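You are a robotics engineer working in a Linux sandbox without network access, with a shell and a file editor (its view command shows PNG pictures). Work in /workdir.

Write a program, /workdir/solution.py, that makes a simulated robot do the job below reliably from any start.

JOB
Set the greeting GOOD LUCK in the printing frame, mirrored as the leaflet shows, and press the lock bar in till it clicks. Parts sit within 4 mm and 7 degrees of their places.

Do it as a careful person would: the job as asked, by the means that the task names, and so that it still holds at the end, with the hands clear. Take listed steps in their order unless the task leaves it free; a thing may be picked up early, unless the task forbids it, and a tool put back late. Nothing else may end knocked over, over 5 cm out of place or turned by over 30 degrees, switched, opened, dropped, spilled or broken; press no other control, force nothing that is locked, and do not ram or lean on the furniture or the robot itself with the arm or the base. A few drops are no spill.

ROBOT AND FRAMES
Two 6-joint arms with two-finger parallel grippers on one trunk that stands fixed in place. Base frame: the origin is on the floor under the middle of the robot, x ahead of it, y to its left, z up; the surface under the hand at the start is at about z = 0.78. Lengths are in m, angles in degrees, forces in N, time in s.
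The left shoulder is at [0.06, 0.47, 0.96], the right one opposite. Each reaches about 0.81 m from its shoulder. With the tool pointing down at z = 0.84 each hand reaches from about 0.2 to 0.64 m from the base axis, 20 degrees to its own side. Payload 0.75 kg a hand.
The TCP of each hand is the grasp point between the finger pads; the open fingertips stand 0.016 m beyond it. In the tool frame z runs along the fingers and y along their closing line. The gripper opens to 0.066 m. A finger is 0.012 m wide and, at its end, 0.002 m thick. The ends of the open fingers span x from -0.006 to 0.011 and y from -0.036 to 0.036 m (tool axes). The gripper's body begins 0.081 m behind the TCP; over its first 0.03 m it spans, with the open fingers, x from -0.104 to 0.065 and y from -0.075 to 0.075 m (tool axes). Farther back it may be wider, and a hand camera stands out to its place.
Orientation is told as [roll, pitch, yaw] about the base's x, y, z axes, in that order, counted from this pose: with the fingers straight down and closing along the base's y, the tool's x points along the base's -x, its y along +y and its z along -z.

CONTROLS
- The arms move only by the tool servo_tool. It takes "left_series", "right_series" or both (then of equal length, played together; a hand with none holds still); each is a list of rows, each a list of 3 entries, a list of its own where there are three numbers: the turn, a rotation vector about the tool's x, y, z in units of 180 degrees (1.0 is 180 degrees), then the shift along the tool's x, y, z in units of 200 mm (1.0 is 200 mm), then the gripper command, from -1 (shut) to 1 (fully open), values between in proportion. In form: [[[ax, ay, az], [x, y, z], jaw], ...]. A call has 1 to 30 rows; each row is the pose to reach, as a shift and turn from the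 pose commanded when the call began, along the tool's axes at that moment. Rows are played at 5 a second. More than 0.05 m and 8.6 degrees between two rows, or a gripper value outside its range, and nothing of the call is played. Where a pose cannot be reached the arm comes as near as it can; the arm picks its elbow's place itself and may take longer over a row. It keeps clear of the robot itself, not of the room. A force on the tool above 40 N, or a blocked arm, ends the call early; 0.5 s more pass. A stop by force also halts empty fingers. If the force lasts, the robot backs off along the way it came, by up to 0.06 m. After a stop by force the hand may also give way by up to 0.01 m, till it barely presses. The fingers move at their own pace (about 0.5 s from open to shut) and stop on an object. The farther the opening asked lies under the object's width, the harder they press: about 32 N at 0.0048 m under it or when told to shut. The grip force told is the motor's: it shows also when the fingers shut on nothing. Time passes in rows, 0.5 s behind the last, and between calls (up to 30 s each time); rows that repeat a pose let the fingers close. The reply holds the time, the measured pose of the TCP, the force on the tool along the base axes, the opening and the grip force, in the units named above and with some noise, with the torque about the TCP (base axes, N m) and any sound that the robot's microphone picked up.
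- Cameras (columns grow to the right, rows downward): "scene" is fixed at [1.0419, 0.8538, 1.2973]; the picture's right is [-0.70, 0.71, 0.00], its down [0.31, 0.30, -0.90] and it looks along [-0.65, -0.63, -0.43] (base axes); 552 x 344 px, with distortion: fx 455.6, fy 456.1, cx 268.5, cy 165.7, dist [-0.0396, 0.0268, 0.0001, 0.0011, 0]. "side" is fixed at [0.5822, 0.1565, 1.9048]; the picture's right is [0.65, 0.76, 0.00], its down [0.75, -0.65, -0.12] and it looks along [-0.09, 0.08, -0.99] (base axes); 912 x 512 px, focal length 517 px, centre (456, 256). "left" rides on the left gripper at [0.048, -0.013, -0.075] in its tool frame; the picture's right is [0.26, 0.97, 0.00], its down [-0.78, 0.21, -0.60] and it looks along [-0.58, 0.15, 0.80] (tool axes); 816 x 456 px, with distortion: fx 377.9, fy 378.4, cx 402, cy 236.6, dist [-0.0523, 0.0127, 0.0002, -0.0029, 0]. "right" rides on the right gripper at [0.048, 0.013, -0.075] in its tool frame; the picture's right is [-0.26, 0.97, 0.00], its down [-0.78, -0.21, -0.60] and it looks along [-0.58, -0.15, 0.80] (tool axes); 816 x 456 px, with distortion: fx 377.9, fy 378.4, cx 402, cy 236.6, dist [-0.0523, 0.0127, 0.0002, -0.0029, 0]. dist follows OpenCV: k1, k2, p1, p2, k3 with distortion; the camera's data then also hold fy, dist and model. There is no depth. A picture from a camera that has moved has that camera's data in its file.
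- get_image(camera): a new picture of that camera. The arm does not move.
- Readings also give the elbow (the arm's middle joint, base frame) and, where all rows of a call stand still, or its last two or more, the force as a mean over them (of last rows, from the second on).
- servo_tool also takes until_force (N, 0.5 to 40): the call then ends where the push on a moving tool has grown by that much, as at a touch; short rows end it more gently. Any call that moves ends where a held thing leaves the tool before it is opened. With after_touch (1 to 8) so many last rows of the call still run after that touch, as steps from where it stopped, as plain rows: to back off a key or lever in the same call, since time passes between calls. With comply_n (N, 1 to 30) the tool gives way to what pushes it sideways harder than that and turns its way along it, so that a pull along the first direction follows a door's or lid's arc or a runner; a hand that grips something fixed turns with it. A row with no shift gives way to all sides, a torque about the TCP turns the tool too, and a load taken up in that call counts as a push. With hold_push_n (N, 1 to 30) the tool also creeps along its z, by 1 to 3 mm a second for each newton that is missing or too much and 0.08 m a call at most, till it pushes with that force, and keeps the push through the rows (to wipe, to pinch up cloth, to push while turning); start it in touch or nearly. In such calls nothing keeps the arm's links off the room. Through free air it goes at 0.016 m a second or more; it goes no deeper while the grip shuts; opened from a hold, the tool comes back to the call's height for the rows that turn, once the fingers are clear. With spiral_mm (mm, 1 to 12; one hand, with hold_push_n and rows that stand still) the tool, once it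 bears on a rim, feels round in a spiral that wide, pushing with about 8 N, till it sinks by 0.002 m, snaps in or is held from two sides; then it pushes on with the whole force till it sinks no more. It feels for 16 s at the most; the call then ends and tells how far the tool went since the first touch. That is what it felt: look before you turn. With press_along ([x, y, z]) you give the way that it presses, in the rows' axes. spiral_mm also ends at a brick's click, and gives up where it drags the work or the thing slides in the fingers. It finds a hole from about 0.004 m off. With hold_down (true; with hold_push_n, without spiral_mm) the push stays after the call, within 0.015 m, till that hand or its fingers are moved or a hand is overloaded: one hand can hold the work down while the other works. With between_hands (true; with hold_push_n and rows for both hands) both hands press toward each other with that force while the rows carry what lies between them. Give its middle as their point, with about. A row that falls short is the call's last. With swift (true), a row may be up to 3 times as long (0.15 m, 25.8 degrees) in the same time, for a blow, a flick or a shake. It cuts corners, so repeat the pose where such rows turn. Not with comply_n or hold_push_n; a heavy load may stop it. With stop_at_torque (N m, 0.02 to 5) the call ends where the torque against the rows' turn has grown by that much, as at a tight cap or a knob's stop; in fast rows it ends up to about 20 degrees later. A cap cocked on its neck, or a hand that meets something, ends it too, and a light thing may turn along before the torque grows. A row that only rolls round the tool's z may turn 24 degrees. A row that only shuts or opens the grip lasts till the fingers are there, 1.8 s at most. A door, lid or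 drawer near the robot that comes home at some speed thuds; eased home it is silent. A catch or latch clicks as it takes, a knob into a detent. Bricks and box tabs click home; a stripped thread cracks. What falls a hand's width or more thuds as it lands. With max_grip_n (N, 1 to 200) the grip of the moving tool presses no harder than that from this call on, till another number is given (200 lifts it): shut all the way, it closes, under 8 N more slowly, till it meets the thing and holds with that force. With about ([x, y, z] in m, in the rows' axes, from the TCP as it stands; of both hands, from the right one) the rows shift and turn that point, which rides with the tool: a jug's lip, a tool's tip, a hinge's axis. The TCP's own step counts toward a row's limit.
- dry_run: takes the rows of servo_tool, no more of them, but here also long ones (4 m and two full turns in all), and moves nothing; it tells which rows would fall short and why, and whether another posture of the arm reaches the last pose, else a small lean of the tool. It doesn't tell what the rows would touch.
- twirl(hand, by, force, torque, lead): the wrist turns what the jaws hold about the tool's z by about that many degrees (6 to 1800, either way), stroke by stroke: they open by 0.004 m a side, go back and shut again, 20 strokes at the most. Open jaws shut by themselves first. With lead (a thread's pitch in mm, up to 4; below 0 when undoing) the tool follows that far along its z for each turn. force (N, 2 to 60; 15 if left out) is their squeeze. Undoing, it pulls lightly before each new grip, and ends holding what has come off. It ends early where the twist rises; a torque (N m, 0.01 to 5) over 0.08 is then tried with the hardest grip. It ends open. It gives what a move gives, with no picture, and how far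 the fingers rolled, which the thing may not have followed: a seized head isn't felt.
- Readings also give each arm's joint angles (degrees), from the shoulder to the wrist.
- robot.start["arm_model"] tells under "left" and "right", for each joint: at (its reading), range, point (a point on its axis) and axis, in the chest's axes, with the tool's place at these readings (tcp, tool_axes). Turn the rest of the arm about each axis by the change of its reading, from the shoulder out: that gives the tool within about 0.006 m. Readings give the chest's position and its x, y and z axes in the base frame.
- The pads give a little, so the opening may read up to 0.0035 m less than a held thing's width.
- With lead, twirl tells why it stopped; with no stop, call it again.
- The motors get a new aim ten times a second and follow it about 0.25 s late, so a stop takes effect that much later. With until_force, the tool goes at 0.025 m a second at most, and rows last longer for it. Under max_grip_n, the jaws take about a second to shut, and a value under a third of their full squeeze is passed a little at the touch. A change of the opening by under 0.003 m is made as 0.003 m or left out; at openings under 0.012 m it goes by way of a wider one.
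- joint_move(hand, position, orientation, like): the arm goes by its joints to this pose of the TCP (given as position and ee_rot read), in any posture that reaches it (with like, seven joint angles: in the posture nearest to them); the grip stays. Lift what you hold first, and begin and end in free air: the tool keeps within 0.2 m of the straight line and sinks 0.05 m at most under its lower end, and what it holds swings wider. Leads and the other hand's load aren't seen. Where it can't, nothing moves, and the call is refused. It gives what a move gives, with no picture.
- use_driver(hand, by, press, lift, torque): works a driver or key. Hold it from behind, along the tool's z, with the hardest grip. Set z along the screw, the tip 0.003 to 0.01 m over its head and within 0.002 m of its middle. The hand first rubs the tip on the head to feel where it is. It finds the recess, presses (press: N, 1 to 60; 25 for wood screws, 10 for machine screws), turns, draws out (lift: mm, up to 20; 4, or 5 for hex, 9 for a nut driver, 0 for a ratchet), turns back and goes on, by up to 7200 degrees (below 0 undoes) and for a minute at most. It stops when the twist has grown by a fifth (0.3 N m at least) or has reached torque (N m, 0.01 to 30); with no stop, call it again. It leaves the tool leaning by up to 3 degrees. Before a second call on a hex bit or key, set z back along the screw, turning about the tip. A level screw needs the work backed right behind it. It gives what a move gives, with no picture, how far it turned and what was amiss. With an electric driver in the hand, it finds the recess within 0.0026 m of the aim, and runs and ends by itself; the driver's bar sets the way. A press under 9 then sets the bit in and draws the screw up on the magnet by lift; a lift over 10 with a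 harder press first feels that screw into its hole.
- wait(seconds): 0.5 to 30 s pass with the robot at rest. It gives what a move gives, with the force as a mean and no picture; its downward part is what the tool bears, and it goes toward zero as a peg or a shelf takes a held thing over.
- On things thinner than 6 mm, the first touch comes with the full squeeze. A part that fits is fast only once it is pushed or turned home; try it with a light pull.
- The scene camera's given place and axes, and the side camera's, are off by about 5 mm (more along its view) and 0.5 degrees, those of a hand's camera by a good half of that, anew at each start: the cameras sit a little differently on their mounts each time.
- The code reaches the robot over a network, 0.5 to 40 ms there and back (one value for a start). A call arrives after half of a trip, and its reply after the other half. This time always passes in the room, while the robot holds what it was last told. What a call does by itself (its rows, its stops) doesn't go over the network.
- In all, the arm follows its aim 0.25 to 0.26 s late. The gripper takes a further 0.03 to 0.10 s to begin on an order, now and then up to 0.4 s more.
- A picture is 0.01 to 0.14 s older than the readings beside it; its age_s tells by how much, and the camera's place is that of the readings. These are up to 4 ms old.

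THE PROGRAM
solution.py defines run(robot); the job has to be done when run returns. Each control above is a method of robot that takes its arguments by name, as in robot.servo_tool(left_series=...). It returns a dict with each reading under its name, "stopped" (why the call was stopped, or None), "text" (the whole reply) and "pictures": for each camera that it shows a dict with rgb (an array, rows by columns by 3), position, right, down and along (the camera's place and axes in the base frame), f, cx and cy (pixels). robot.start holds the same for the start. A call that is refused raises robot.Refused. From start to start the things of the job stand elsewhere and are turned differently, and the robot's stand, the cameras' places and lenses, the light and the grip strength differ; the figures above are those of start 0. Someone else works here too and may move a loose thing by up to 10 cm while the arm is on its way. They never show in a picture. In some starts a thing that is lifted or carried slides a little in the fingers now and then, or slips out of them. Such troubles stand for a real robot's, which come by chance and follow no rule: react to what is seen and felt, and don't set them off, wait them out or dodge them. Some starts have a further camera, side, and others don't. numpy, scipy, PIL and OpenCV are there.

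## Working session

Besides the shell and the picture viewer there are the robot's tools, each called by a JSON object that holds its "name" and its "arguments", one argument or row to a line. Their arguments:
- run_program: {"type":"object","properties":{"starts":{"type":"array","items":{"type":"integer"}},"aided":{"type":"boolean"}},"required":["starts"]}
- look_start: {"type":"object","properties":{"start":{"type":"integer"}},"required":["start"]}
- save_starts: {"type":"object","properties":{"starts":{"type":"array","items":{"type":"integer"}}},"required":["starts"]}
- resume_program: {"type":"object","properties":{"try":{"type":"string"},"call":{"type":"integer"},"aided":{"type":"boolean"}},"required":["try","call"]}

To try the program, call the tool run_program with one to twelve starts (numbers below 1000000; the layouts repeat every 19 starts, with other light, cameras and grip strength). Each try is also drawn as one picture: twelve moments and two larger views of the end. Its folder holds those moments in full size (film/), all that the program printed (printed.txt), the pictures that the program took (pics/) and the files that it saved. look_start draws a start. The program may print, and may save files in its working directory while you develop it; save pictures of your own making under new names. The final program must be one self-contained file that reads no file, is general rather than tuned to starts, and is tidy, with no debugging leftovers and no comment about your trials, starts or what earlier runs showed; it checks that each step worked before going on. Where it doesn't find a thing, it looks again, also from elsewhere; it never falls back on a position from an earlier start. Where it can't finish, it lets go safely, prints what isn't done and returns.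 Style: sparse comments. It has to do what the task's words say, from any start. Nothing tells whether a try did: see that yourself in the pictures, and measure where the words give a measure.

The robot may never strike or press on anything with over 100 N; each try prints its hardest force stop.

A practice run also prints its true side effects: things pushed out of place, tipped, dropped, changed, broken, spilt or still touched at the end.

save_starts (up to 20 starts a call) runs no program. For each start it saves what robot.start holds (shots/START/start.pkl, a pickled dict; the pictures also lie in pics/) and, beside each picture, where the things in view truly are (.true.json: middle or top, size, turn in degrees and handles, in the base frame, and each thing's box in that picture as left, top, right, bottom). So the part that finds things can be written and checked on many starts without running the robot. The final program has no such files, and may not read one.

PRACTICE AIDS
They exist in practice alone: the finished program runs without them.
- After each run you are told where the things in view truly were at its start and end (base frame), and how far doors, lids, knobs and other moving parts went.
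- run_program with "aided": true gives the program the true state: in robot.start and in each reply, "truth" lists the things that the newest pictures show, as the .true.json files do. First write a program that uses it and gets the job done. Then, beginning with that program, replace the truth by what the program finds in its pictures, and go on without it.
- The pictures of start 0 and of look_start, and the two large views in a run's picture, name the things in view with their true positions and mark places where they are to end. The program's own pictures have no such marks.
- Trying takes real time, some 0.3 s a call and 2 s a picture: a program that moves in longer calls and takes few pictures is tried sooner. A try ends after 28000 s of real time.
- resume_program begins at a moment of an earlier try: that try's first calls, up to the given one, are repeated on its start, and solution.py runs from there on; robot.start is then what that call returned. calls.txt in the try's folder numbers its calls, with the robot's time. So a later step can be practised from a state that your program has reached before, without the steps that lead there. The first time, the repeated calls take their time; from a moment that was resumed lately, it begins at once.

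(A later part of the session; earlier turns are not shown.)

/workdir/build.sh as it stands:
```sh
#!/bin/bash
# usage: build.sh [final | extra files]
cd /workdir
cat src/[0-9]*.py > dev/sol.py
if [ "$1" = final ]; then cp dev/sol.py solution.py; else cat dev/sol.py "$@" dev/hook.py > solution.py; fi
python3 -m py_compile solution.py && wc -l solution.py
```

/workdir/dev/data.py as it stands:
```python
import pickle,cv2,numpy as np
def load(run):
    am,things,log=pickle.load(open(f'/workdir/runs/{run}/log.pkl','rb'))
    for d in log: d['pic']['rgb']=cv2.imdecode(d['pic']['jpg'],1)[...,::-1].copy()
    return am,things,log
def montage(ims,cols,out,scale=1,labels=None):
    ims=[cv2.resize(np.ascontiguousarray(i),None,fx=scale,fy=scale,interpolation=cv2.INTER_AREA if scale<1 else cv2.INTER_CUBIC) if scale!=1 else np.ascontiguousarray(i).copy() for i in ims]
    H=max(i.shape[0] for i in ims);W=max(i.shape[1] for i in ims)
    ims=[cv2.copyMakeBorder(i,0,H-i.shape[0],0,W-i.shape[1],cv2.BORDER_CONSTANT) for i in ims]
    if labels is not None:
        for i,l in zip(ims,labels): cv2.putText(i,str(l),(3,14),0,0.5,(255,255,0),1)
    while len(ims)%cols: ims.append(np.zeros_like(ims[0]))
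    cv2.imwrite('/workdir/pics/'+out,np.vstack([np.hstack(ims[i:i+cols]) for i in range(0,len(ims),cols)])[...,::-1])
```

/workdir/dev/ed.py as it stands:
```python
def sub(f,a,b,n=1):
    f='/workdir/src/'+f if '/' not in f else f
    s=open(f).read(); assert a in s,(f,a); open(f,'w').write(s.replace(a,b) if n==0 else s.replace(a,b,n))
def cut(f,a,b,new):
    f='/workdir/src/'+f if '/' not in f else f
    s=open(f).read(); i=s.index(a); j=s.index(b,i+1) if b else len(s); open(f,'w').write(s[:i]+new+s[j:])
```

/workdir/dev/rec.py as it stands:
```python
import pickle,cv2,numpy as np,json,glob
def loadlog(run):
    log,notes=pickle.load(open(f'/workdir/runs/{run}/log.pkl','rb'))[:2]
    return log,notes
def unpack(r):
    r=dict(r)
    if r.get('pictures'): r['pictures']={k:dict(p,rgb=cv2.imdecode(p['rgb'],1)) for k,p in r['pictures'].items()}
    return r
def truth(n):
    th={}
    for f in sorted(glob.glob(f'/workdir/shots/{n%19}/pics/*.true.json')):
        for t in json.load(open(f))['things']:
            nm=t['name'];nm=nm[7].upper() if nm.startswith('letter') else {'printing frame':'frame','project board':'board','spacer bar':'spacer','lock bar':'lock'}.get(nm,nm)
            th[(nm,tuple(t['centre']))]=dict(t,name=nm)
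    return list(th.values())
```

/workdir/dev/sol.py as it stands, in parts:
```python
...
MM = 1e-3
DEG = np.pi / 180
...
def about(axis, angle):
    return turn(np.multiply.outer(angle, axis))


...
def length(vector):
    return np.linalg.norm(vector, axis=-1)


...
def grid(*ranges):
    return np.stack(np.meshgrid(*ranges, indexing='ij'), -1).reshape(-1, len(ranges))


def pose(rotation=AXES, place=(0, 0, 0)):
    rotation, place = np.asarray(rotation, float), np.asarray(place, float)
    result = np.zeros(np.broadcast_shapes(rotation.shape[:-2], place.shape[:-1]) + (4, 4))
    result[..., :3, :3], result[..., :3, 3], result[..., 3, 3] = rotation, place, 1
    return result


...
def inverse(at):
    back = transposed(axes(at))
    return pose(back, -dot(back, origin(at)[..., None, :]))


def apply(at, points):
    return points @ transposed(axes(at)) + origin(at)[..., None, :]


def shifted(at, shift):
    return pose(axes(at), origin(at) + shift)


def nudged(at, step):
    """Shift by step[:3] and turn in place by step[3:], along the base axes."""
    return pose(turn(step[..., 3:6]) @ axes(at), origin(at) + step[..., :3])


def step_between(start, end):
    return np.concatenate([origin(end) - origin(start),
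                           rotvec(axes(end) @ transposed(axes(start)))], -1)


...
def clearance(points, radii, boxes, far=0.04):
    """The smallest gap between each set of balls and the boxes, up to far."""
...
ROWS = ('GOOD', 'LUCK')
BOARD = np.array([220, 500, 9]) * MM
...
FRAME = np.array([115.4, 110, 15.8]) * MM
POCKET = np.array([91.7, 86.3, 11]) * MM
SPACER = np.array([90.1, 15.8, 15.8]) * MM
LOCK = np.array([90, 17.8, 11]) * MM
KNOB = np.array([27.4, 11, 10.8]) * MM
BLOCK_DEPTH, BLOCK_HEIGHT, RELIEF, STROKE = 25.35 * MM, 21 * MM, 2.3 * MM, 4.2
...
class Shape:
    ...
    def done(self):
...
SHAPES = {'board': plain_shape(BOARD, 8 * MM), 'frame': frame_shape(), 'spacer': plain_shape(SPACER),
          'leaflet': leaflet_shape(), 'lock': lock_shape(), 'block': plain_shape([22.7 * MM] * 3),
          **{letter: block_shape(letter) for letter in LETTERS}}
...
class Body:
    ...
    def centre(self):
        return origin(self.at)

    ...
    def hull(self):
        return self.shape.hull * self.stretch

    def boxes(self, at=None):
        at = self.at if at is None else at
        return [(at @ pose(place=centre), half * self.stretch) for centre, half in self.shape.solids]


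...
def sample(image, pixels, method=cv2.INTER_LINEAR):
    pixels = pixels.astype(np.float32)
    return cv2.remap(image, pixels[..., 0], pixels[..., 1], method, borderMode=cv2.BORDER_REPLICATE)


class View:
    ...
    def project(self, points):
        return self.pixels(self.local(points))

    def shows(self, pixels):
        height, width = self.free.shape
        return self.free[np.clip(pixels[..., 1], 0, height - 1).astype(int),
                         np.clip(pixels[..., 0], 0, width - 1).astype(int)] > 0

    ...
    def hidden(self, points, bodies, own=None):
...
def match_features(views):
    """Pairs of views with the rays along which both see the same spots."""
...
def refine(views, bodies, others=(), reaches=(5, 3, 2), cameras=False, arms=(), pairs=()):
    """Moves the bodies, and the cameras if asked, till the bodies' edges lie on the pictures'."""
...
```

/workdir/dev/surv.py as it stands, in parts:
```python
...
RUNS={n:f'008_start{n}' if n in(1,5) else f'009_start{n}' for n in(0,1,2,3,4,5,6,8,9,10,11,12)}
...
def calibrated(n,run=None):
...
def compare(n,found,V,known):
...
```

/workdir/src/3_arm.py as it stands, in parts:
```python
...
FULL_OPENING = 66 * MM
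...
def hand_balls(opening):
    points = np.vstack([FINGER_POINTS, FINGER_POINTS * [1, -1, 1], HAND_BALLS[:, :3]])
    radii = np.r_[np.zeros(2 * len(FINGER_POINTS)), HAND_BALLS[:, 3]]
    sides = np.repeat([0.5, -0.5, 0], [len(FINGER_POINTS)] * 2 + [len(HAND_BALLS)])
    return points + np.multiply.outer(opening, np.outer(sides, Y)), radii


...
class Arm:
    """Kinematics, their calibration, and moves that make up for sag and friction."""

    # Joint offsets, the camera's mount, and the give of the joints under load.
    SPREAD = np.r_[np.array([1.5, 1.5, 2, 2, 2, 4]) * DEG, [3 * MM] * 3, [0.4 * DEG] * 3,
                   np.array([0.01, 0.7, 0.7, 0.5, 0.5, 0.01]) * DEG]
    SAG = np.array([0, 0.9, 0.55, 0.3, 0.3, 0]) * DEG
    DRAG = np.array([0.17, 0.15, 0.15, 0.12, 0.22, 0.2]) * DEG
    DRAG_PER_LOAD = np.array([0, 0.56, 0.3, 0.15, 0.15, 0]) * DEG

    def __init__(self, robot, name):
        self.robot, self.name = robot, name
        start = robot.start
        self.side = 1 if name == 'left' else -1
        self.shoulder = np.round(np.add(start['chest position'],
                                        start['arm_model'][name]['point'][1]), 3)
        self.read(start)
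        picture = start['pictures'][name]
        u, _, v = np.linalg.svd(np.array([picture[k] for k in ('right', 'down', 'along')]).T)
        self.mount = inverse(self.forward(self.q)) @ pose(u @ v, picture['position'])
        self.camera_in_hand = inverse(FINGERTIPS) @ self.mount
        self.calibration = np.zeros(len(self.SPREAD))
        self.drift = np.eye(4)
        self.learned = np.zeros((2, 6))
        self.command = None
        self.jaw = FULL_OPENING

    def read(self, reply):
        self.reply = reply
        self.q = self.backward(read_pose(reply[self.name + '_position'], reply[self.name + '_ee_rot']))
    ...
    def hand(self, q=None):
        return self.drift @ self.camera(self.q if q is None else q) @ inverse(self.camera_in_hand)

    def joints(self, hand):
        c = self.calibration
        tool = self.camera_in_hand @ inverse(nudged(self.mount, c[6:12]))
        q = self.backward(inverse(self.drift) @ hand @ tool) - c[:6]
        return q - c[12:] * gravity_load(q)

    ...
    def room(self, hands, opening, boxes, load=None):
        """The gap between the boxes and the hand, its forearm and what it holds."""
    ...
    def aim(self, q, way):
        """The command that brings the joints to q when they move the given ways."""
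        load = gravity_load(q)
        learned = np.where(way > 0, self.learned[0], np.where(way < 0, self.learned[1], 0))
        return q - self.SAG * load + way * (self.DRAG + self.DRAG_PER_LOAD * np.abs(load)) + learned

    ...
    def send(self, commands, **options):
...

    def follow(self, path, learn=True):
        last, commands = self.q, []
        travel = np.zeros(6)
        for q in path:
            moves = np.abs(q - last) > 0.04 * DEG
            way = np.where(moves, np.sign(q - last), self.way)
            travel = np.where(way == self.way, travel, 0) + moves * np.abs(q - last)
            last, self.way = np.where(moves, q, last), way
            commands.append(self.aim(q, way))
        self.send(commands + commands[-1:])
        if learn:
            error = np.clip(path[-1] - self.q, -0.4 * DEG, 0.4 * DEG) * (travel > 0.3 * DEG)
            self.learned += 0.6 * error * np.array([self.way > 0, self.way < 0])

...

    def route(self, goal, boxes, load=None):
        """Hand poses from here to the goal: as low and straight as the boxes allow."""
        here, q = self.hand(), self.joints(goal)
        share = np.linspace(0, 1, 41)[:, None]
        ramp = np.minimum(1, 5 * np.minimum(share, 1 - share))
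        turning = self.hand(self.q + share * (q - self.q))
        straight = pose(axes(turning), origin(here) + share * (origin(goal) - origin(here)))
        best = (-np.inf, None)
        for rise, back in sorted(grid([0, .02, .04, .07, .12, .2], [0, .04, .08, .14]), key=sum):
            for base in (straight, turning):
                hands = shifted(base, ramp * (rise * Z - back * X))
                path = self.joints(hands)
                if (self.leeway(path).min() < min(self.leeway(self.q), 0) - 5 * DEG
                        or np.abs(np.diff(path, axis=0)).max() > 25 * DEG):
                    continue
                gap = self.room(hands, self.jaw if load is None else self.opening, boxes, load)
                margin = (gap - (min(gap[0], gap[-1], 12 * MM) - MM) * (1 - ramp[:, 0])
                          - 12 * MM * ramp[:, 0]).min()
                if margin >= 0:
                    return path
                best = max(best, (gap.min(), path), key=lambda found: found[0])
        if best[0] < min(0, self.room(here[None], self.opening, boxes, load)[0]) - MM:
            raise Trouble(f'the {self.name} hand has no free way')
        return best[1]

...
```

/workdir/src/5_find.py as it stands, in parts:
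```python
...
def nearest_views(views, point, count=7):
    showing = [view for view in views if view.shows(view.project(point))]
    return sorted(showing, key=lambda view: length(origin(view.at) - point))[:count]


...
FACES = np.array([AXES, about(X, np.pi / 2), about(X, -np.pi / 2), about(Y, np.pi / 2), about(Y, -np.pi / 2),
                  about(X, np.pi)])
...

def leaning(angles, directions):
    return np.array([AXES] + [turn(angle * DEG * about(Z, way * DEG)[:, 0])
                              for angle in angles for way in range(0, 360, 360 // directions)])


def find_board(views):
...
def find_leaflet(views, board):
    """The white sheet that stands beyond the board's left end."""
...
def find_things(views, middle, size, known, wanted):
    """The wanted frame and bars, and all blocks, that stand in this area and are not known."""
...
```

```bash
cd /workdir/dev; python3 - <<'EOF'
from ed import *
sub('3_arm.py',"""        self.jaw = FULL_OPENING

""","""        self.jaw = FULL_OPENING
        self.load = self.held = None

""")
sub('3_arm.py',"np.array([0, 0.9, 0.55, 0.3, 0.3, 0]) * DEG\n    DRAG = np.array([0.17, 0.15, 0.15, 0.12, 0.22, 0.2])","np.array([0, 0.98, 0.5, 0.35, 0.22, 0]) * DEG\n    DRAG = np.array([0.15, 0.2, 0.15, 0.11, 0.16, 0.17])")
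sub('3_arm.py',"np.array([0, 0.56, 0.3, 0.15, 0.15, 0])","np.array([0, 0.52, 0.28, 0.06, 0.05, 0])")
cut('3_arm.py',"    def follow(","    def route(",'''    def follow(self, path, learn=False):
        last, commands = self.q, []
        for q in path:
            moves = np.abs(q - last) > 0.04 * DEG
            last, self.way = np.where(moves, q, last), np.where(moves, np.sign(q - last), self.way)
            commands.append(self.aim(q, self.way))
        self.send(commands + commands[-1:])
        if learn:
            error = np.clip(last - self.q, -0.3 * DEG, 0.3 * DEG)
            self.learned += 0.7 * error * np.array([self.way > 0, self.way < 0])

    def line(self, goal, pace=6 * MM, learn=False):
        """A straight move that slows down toward its end."""
        here = self.hand()
        step = step_between(here, goal)
        rows = max(length(step[:3]) / pace, length(step[3:]) / (3 * DEG), 0.01)
        left = np.r_[np.arange(0.7, rows, 1)[::-1], [0.2] * (rows > 0.3), 0] / rows
        self.follow(self.joints(nudged(here, (1 - left[:, None]) * step)), learn)

    def settle(self, goal, within=0.8 * MM, tries=3):
        for _ in range(tries):
            self.line(goal, learn=True)
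            error = step_between(self.hand(), goal)
            if length(error * [1, 1, 0.5, 0.02, 0.02, 0.02]) < within:
                break

''')
sub('3_arm.py',"[0.2] * (rows > 0.3)","[0.2] * int(rows > 0.3)")
sub('5_find.py',"def leaning(",'''def turn_to_letter(views, block, others):
    """Points the z of an unread block at the face from which something dark stands out."""
    scores, spots = [], grid(np.linspace(-0.8, 0.8, 9), np.linspace(-0.85, 0.85, 9), [1])
    views = nearest_views(views, block.centre, 5)
    for face in FACES:
        darks = []
        for view, out in itertools.product(views, (-MM, 0.3 * MM, 1.6 * MM)):
            points = apply(block.at, spots @ face.T * block.half + face[:, 2] * (out + 0.6 * MM))
            pixels = view.project(points)
            seen = view.shows(pixels) & ~view.hidden(points + block.at[:3, :3] @ face[:, 2] * (1.3 * MM - out),
                                                     {block, *others})
            red, _, blue = np.log(sample(view.image, pixels[None])[0][seen] + 0.03).T
            darks.append(np.sort(blue - 2 * red)[-5:].mean() if seen.sum() >= 5 else np.nan)
        darks = np.reshape(darks, (-1, 3))
        darks = np.nanmax(darks[~np.isnan(darks).all(1)], 1)
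        scores.append(np.median(darks) if len(darks) else np.nan)
    return np.array(scores)


def leaning(''')
EOF
cat > ../src/6_plan.py <<'EOF'

# ---------------------------------------------------------------- planning

HOVER = 32 * MM
JAW_PLAY = 8 * MM
MOVE_COST = 3.0
HALF_TURN = pose(about(Z, np.pi))


def pack():
    """The parts in the leaflet's order, each with its place in the frame."""
    slots, top = [], POCKET[1] / 2
    for row in (ROWS[0], ['spacer'], ROWS[1], ['lock']):
        right = POCKET[0] / 2
        for name in row:
            half = SHAPES[name].half
            slots.append((name, np.array([(right - half[0]) * (len(row) > 1), top - half[1], half[2]])))
            right -= 2 * half[0]
        top -= 2 * half[1]
    return slots


SLOTS = pack()


def slot_poses(slot):
    name, place = SLOTS[slot]
    return pose(place=place) @ np.array([np.eye(4), HALF_TURN][:1 + (name in ('O', 'spacer', 'lock'))])


def grasps(body):
    """Hand poses in the body's frame, and for each the width between the fingers."""
    if body.name == 'frame':
        holds = [(axis, side * axis * (FRAME + POCKET) / 4 + along * np.cross(Z, axis) + 4 * MM * Z,
                  axis @ (FRAME - POCKET) / 2) for axis in (X, Y) for side in (-1, 1) for along in (-0.025, 0, 0.025)]
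    elif body.name == 'lock':
        holds = [(Y, 9 * MM * Z, KNOB[1]), (X, 11.5 * MM * Z, KNOB[0]), (Z, KNOB[2] / 2 * Z, LOCK[2] + KNOB[2])]
    elif body.name == 'spacer':
        holds = [(Y, 0 * Z, SPACER[1]), (Z, 0 * Z, SPACER[2])]
    else:
        holds = [(axis, 2.5 * MM * Z, 2 * body.half @ axis) for axis in (X, Y)]
        holds.append((Z, RELIEF / 2 * Z, BLOCK_HEIGHT + RELIEF))
    hands, widths = [], []
    for (axis, point, width), side in itertools.product(holds, (-1, 1)):
        across = np.roll(axis, 1)
        level = np.c_[across, side * axis, np.cross(across, side * axis)]
        turned = pose(about(axis, np.arange(0, 360, 7.5) * DEG) @ level, point)
        points, radii = hand_balls(width + JAW_PLAY)
        turned = turned[clearance(apply(turned, points), radii, body.boxes(np.eye(4))) > 1.2 * MM]
        hands.append(turned)
        widths += [width] * len(turned)
    return np.concatenate(hands), np.array(widths)


def effort(arm, hands, openings, boxes, hover=HOVER):
    """What it costs to bring the hand down to these poses; infinite where it can't be done."""
    shape = hands.shape[:-2]
    hands, openings = hands.reshape(-1, 4, 4), np.broadcast_to(openings, shape).ravel()
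    cost, lean = np.full(len(hands), np.inf), np.arccos(np.clip(-hands[:, 2, 2], -1, 1))
    some = np.flatnonzero(lean < 56 * DEG)
    if len(some):
        leeway = np.minimum(*(arm.leeway(arm.joints(shifted(hands[some], up * Z))) for up in (0, hover)))
        some, leeway = some[leeway > 2 * DEG], leeway[leeway > 2 * DEG]
        for first in range(0, len(some), 1000):
            batch = some[first:first + 1000]
            gap = arm.room(hands[batch], openings[batch], boxes)
            cost[batch] = np.where(gap > 1.2 * MM, (lean[batch] / (45 * DEG)) ** 2 + 2 * np.exp(-gap / (2.5 * MM))
                                   + 1.5 * np.exp(-leeway[first:first + 1000] / (7 * DEG)), np.inf)
    return cost.reshape(shape)


def free_poses(body, board, boxes, rests):
    """Poses in which the body could stand on the board, clear of the boxes."""
    reach = BOARD[:2] / 2 - 30 * MM
    places = apply(board.at, grid(np.linspace(-reach[0], reach[0], 17), np.linspace(-reach[1], reach[1], 45),
                                  [BOARD[2] / 2]))
    score = clearance(places[:, None] + 8 * MM * Z, 0, boxes, 55 * MM) - 0.02 * length(places - board.centre)
    spots = []
    while len(spots) < 16 and score.max() > 18 * MM:
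        spots.append(places[score.argmax()])
        score[length(places - spots[-1]) < 50 * MM] = 0
    turns = (about(Z, np.arange(0, 360, 22.5) * DEG)[:, None] @ rests).reshape(-1, 3, 3)
    lift = -(turns[:, 2] @ body.hull.T).min(1)
    poses = pose(turns, np.reshape(spots, (-1, 1, 3)) + lift[:, None] * Z).reshape(-1, 4, 4)
    hulls = apply(poses, body.hull)
    inside = (np.abs(apply(inverse(board.at), hulls))[..., :2] < BOARD[:2] / 2 - 8 * MM).all((1, 2))
    return poses[inside & (clearance(hulls, 0, boxes) > 10 * MM)]


def first_move(costs, goals):
    """The first of the cheapest pick-and-place moves that lead from pose 0 to a goal.

    The costs are by arm, pose and grasp; the goals follow pose 0.
    Gives the cost of all the moves, and the first one's arm, grasp and end pose.
    """
    rest = np.where(np.arange(1, costs.shape[1]) <= goals, 0, np.inf)
    for _ in range(3):
        carry = (costs[:, 1:] + rest[:, None]).min(1) + MOVE_COST
        rest = np.minimum(rest, (costs[:, 1:] + carry[:, None]).min((0, 2)))
    totals = costs[:, 0] + carry
    arm, grasp = np.unravel_index(totals.argmin(), totals.shape)
    return totals.min(), arm, grasp, 1 + (costs[arm, 1:, grasp] + rest).argmin()
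EOF
cd ..; ./build.sh; cd dev; cat > t5.py <<'EOF'
from surv import *
import pickle
for n in map(int,sys.argv[1:]):
    arms,V=calibrated(n);board=S.find_board(V[:8]);lf=S.find_leaflet(V[:8],board)
    board.expected=S.shifted(board.at,(.7845-board.centre[2])*S.Z);board.doubt[2]=.0003
    S.refine(V,[board],[],(4,3,2,2),True,list(arms.values()),S.match_features(V))
    t=time.time()
    found=S.find_things(V,board.centre+[.02,0,0],(.4,.68),[board],('frame','spacer','lock'))
    compare(n,found,V,[board]);print('  t %.0f'%(time.time()-t),board.centre*1000,lf is not None)
    pickle.dump(({h:(a.calibration,a.camera_in_hand) for h,a in arms.items()},[v.at for v in V]),open(f'cache_{RUNS[n]}.pkl','wb'))
    pickle.dump([(b.name,b.at,b.stretch) for b in [board,S.find_leaflet(V,board)]+found],open(f'world_{n}.pkl','wb'))
    for b in found:
        if b.name=='block': print('   ',b.centre,S.turn_to_letter(V,b,found),'up',(b.at[:3,:3]@S.FACES[:,:,2].T)[2].round(1))
    del V,arms
EOF
export OMP_NUM_THREADS=1; python3 t5.py 0 1 2 3 4 5 > o1.txt 2>&1 & python3 t5.py 6 8 9 10 11 12 > o2.txt 2>&1; wait; cat o1.txt o2.txt
```

```text
1318 solution.py
Traceback (most recent call last):
  File "/workdir/dev/t5.py", line 9, in <module>
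    compare(n,found,V,[board]);print('  t %.0f'%(time.time()-t),board.centre*1000,lf is not None)
    ~~~~~~~^^^^^^^^^^^^^^^^^^^
  File "/workdir/dev/surv.py", line 46, in compare
    if b.name=='block': out.append(f"?{t['name']}(T{t['tilt']} fit{min(np.degrees(np.arccos(np.abs(b.at[2,:3])))):.0f} {(b.half*2000).round(1)} s{sup:.2f} blank{len(b.blank)})");bad.append((t['name'],b.centre))
                                                                                                                                                                     ^^^^^^^
AttributeError: 'Body' object has no attribute 'blank'
Traceback (most recent call last):
  File "/workdir/dev/t5.py", line 9, in <module>
    compare(n,found,V,[board]);print('  t %.0f'%(time.time()-t),board.centre*1000,lf is not None)
    ~~~~~~~^^^^^^^^^^^^^^^^^^^
  File "/workdir/dev/surv.py", line 46, in compare
    if b.name=='block': out.append(f"?{t['name']}(T{t['tilt']} fit{min(np.degrees(np.arccos(np.abs(b.at[2,:3])))):.0f} {(b.half*2000).round(1)} s{sup:.2f} blank{len(b.blank)})");bad.append((t['name'],b.centre))
                                                                                                                                                                     ^^^^^^^
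AttributeError: 'Body' object has no attribute 'blank'
```

```bash
cd /workdir/dev; sed -i 's/ blank{len(b.blank)}//' surv.py; export OMP_NUM_THREADS=1; python3 t5.py 0 1 2 3 4 5 > o1.txt 2>&1 & python3 t5.py 6 8 9 10 11 12 > o2.txt 2>&1; wait; cat o1.txt o2.txt
```

```text
0 frame56 G85 O94 O95 ?D(T90 fit2 [24.8 21.1 21.2] s0.90) L92 U92 C89 K95 spacer87 lock84 T91 Q94 P90
  t 36 [343.25   5.53 784.58] True
    [0.48 0.03 0.79] [-0.32  1.1   0.21  0.28  0.73   nan] up [ 1.  0. -0. -0.  0. -1.]
1 frame62 WRONG G->G tilt 10/24 dyaw 8 O97 O96 ?D(T90 fit2 [22.7 21.8 22. ] s0.76) ?L(T90 fit3 [24.7 22.5 21. ] s0.95) U90 C92 K95 spacer95 lock79 Q96 T91 P97
  t 32 [399.89   0.46 784.39] True
    [ 0.49 -0.28  0.79] [-0.11  0.67  0.42  0.17  0.29   nan] up [ 1. -0.  0. -0.  0. -1.]
    [0.33 0.28 0.79] [0.21 0.62 0.54 0.3  0.36  nan] up [ 1. -0.  0.  0. -0. -1.]
2 frame96 ?G(T90 fit1 [21.3 22.2 23.3] s0.87) O95 O95 D97 L94 U90 WRONG C->C tilt 18/24 dyaw 1 K97 spacer96 lock86 Q96 T94 P96
  t 29 [444.17  35.8  784.38] True
    [ 0.59 -0.13  0.79] [-0.39  0.2  -0.06  0.83  0.21   nan] up [ 1.  0. -0. -0.  0. -1.]
3 frame92 G91 O93 O94 D95 ?L(T90 fit0 [25.  20.9 21.4] s0.86) ?U(T90 fit1 [21.4 23.8 22.6] s0.81) C91 K89 spacer94 lock81 Q94 P91 T92 EXTRA block [0.66 0.25 0.79]
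  t 30 [450.88  30.01 784.39] True
    [0.66 0.25 0.79] [1.84 1.99 1.94 1.69 1.97 1.8 ] up [ 0.8  0.5 -0.5 -0.3  0.3 -0.8]
    [0.32 0.16 0.79] [-0.32  0.39  0.81  0.08  0.41   nan] up [ 1. -0.  0. -0.  0. -1.]
    [0.58 0.02 0.79] [-0.51  0.25 -0.11  0.64  0.23   nan] up [ 1.  0. -0.  0. -0. -1.]
4 frame98 G92 O95 O95 D91 L94 U90 C96 K95 spacer96 lock70 T94 Q93 P91
  t 38 [350.56  92.04 784.41] True
5 frame97 ?G(T90 fit1 [21.2 22.3 24.8] s0.94) O97 O98 D92 L95 U91 ?C(T90 fit1 [21.7 21.3 24.8] s0.88) K97 spacer95 lock87 Q96 T92 P94 EXTRA block [0.37 0.28 0.82]
  t 42 [445.8  -48.36 784.48] True
    [0.37 0.28 0.82] [1.6  1.5  1.64 1.35 1.45  nan] up [ 0.9 -0.3  0.3 -0.3  0.3 -0.9]
    [0.58 0.18 0.79] [-0.04  1.81  0.53  0.38  0.79   nan] up [ 1.  0. -0. -0.  0. -1.]
    [ 0.58 -0.28  0.79] [0.19 1.14 0.83 1.55 0.82  nan] up [ 1.  0. -0.  0. -0. -1.]
6 frame91 ?G(T90 fit1 [22.9 23.7 23. ] s0.82) O93 O93 D94 L91 U92 C97 K94 spacer91 MISSING lock Q96 T93 P94 EXTRA lock [ 0.31 -0.2   0.8 ] EXTRA block [0.34 0.39 0.82]
  t 33 [392.54  55.28 784.35] True
    [ 0.47 -0.23  0.79] [0.06 0.16 0.37 0.49 0.91  nan] up [ 1.  0. -0. -0.  0. -1.]
    [0.34 0.39 0.82] [1.09 1.55 0.4  1.3  1.22  nan] up [ 1.  -0.3  0.3  0.1 -0.1 -1. ]
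8 frame62 G94 WRONG O->O tilt 7/23 dyaw 2 O96 D96 L97 U92 C97 K91 spacer89 lock87 Q97 T94 P97 EXTRA block [0.32 0.23 0.79]
  t 32 [ 392.33 -102.05  784.55] True
    [0.32 0.23 0.79] [1.38 1.38 0.91 1.43 0.94  nan] up [ 1.   0.2 -0.2 -0.   0.  -1. ]
9 frame98 G95 O95 O91 D95 L94 MISSING U C94 K96 spacer97 MISSING lock T95 Q95 P96 EXTRA block [ 0.29 -0.    0.79]
  t 36 [357.19  91.87 784.48] False
    [ 0.29 -0.    0.79] [1.66 1.68 1.37 1.72 1.53  nan] up [ 1. -0.  0.  0. -0. -1.]
10 frame92 G92 MISSING O O97 ?D(T90 fit2 [21.1 25.1 21.4] s0.88) L94 U95 C93 ?K(T90 fit3 [22.9 24.6 21.1] s0.73) spacer97 lock67 T94 Q97 P93
  t 35 [342.2   50.27 784.5 ] True
    [0.48 0.17 0.79] [-0.45  0.64 -0.03  1.    0.2    nan] up [ 1.  0. -0.  0. -0. -1.]
    [ 0.48 -0.1   0.79] [-0.18  0.6   0.1   1.17  0.14   nan] up [ 1.   0.1 -0.1  0.  -0.  -1. ]
11 frame96 G91 O91 O93 D91 L94 U89 C94 K91 spacer96 WRONG lock->lock tilt 90/85 dyaw -0 P90 Q94 T94
  t 35 [347.38  89.64 784.62] True
12 MISSING frame G94 O96 O97 D95 L93 U86 C96 K90 spacer95 lock85 Q95 P95 T94
  t 39 [395.54  52.75 784.44] True
```

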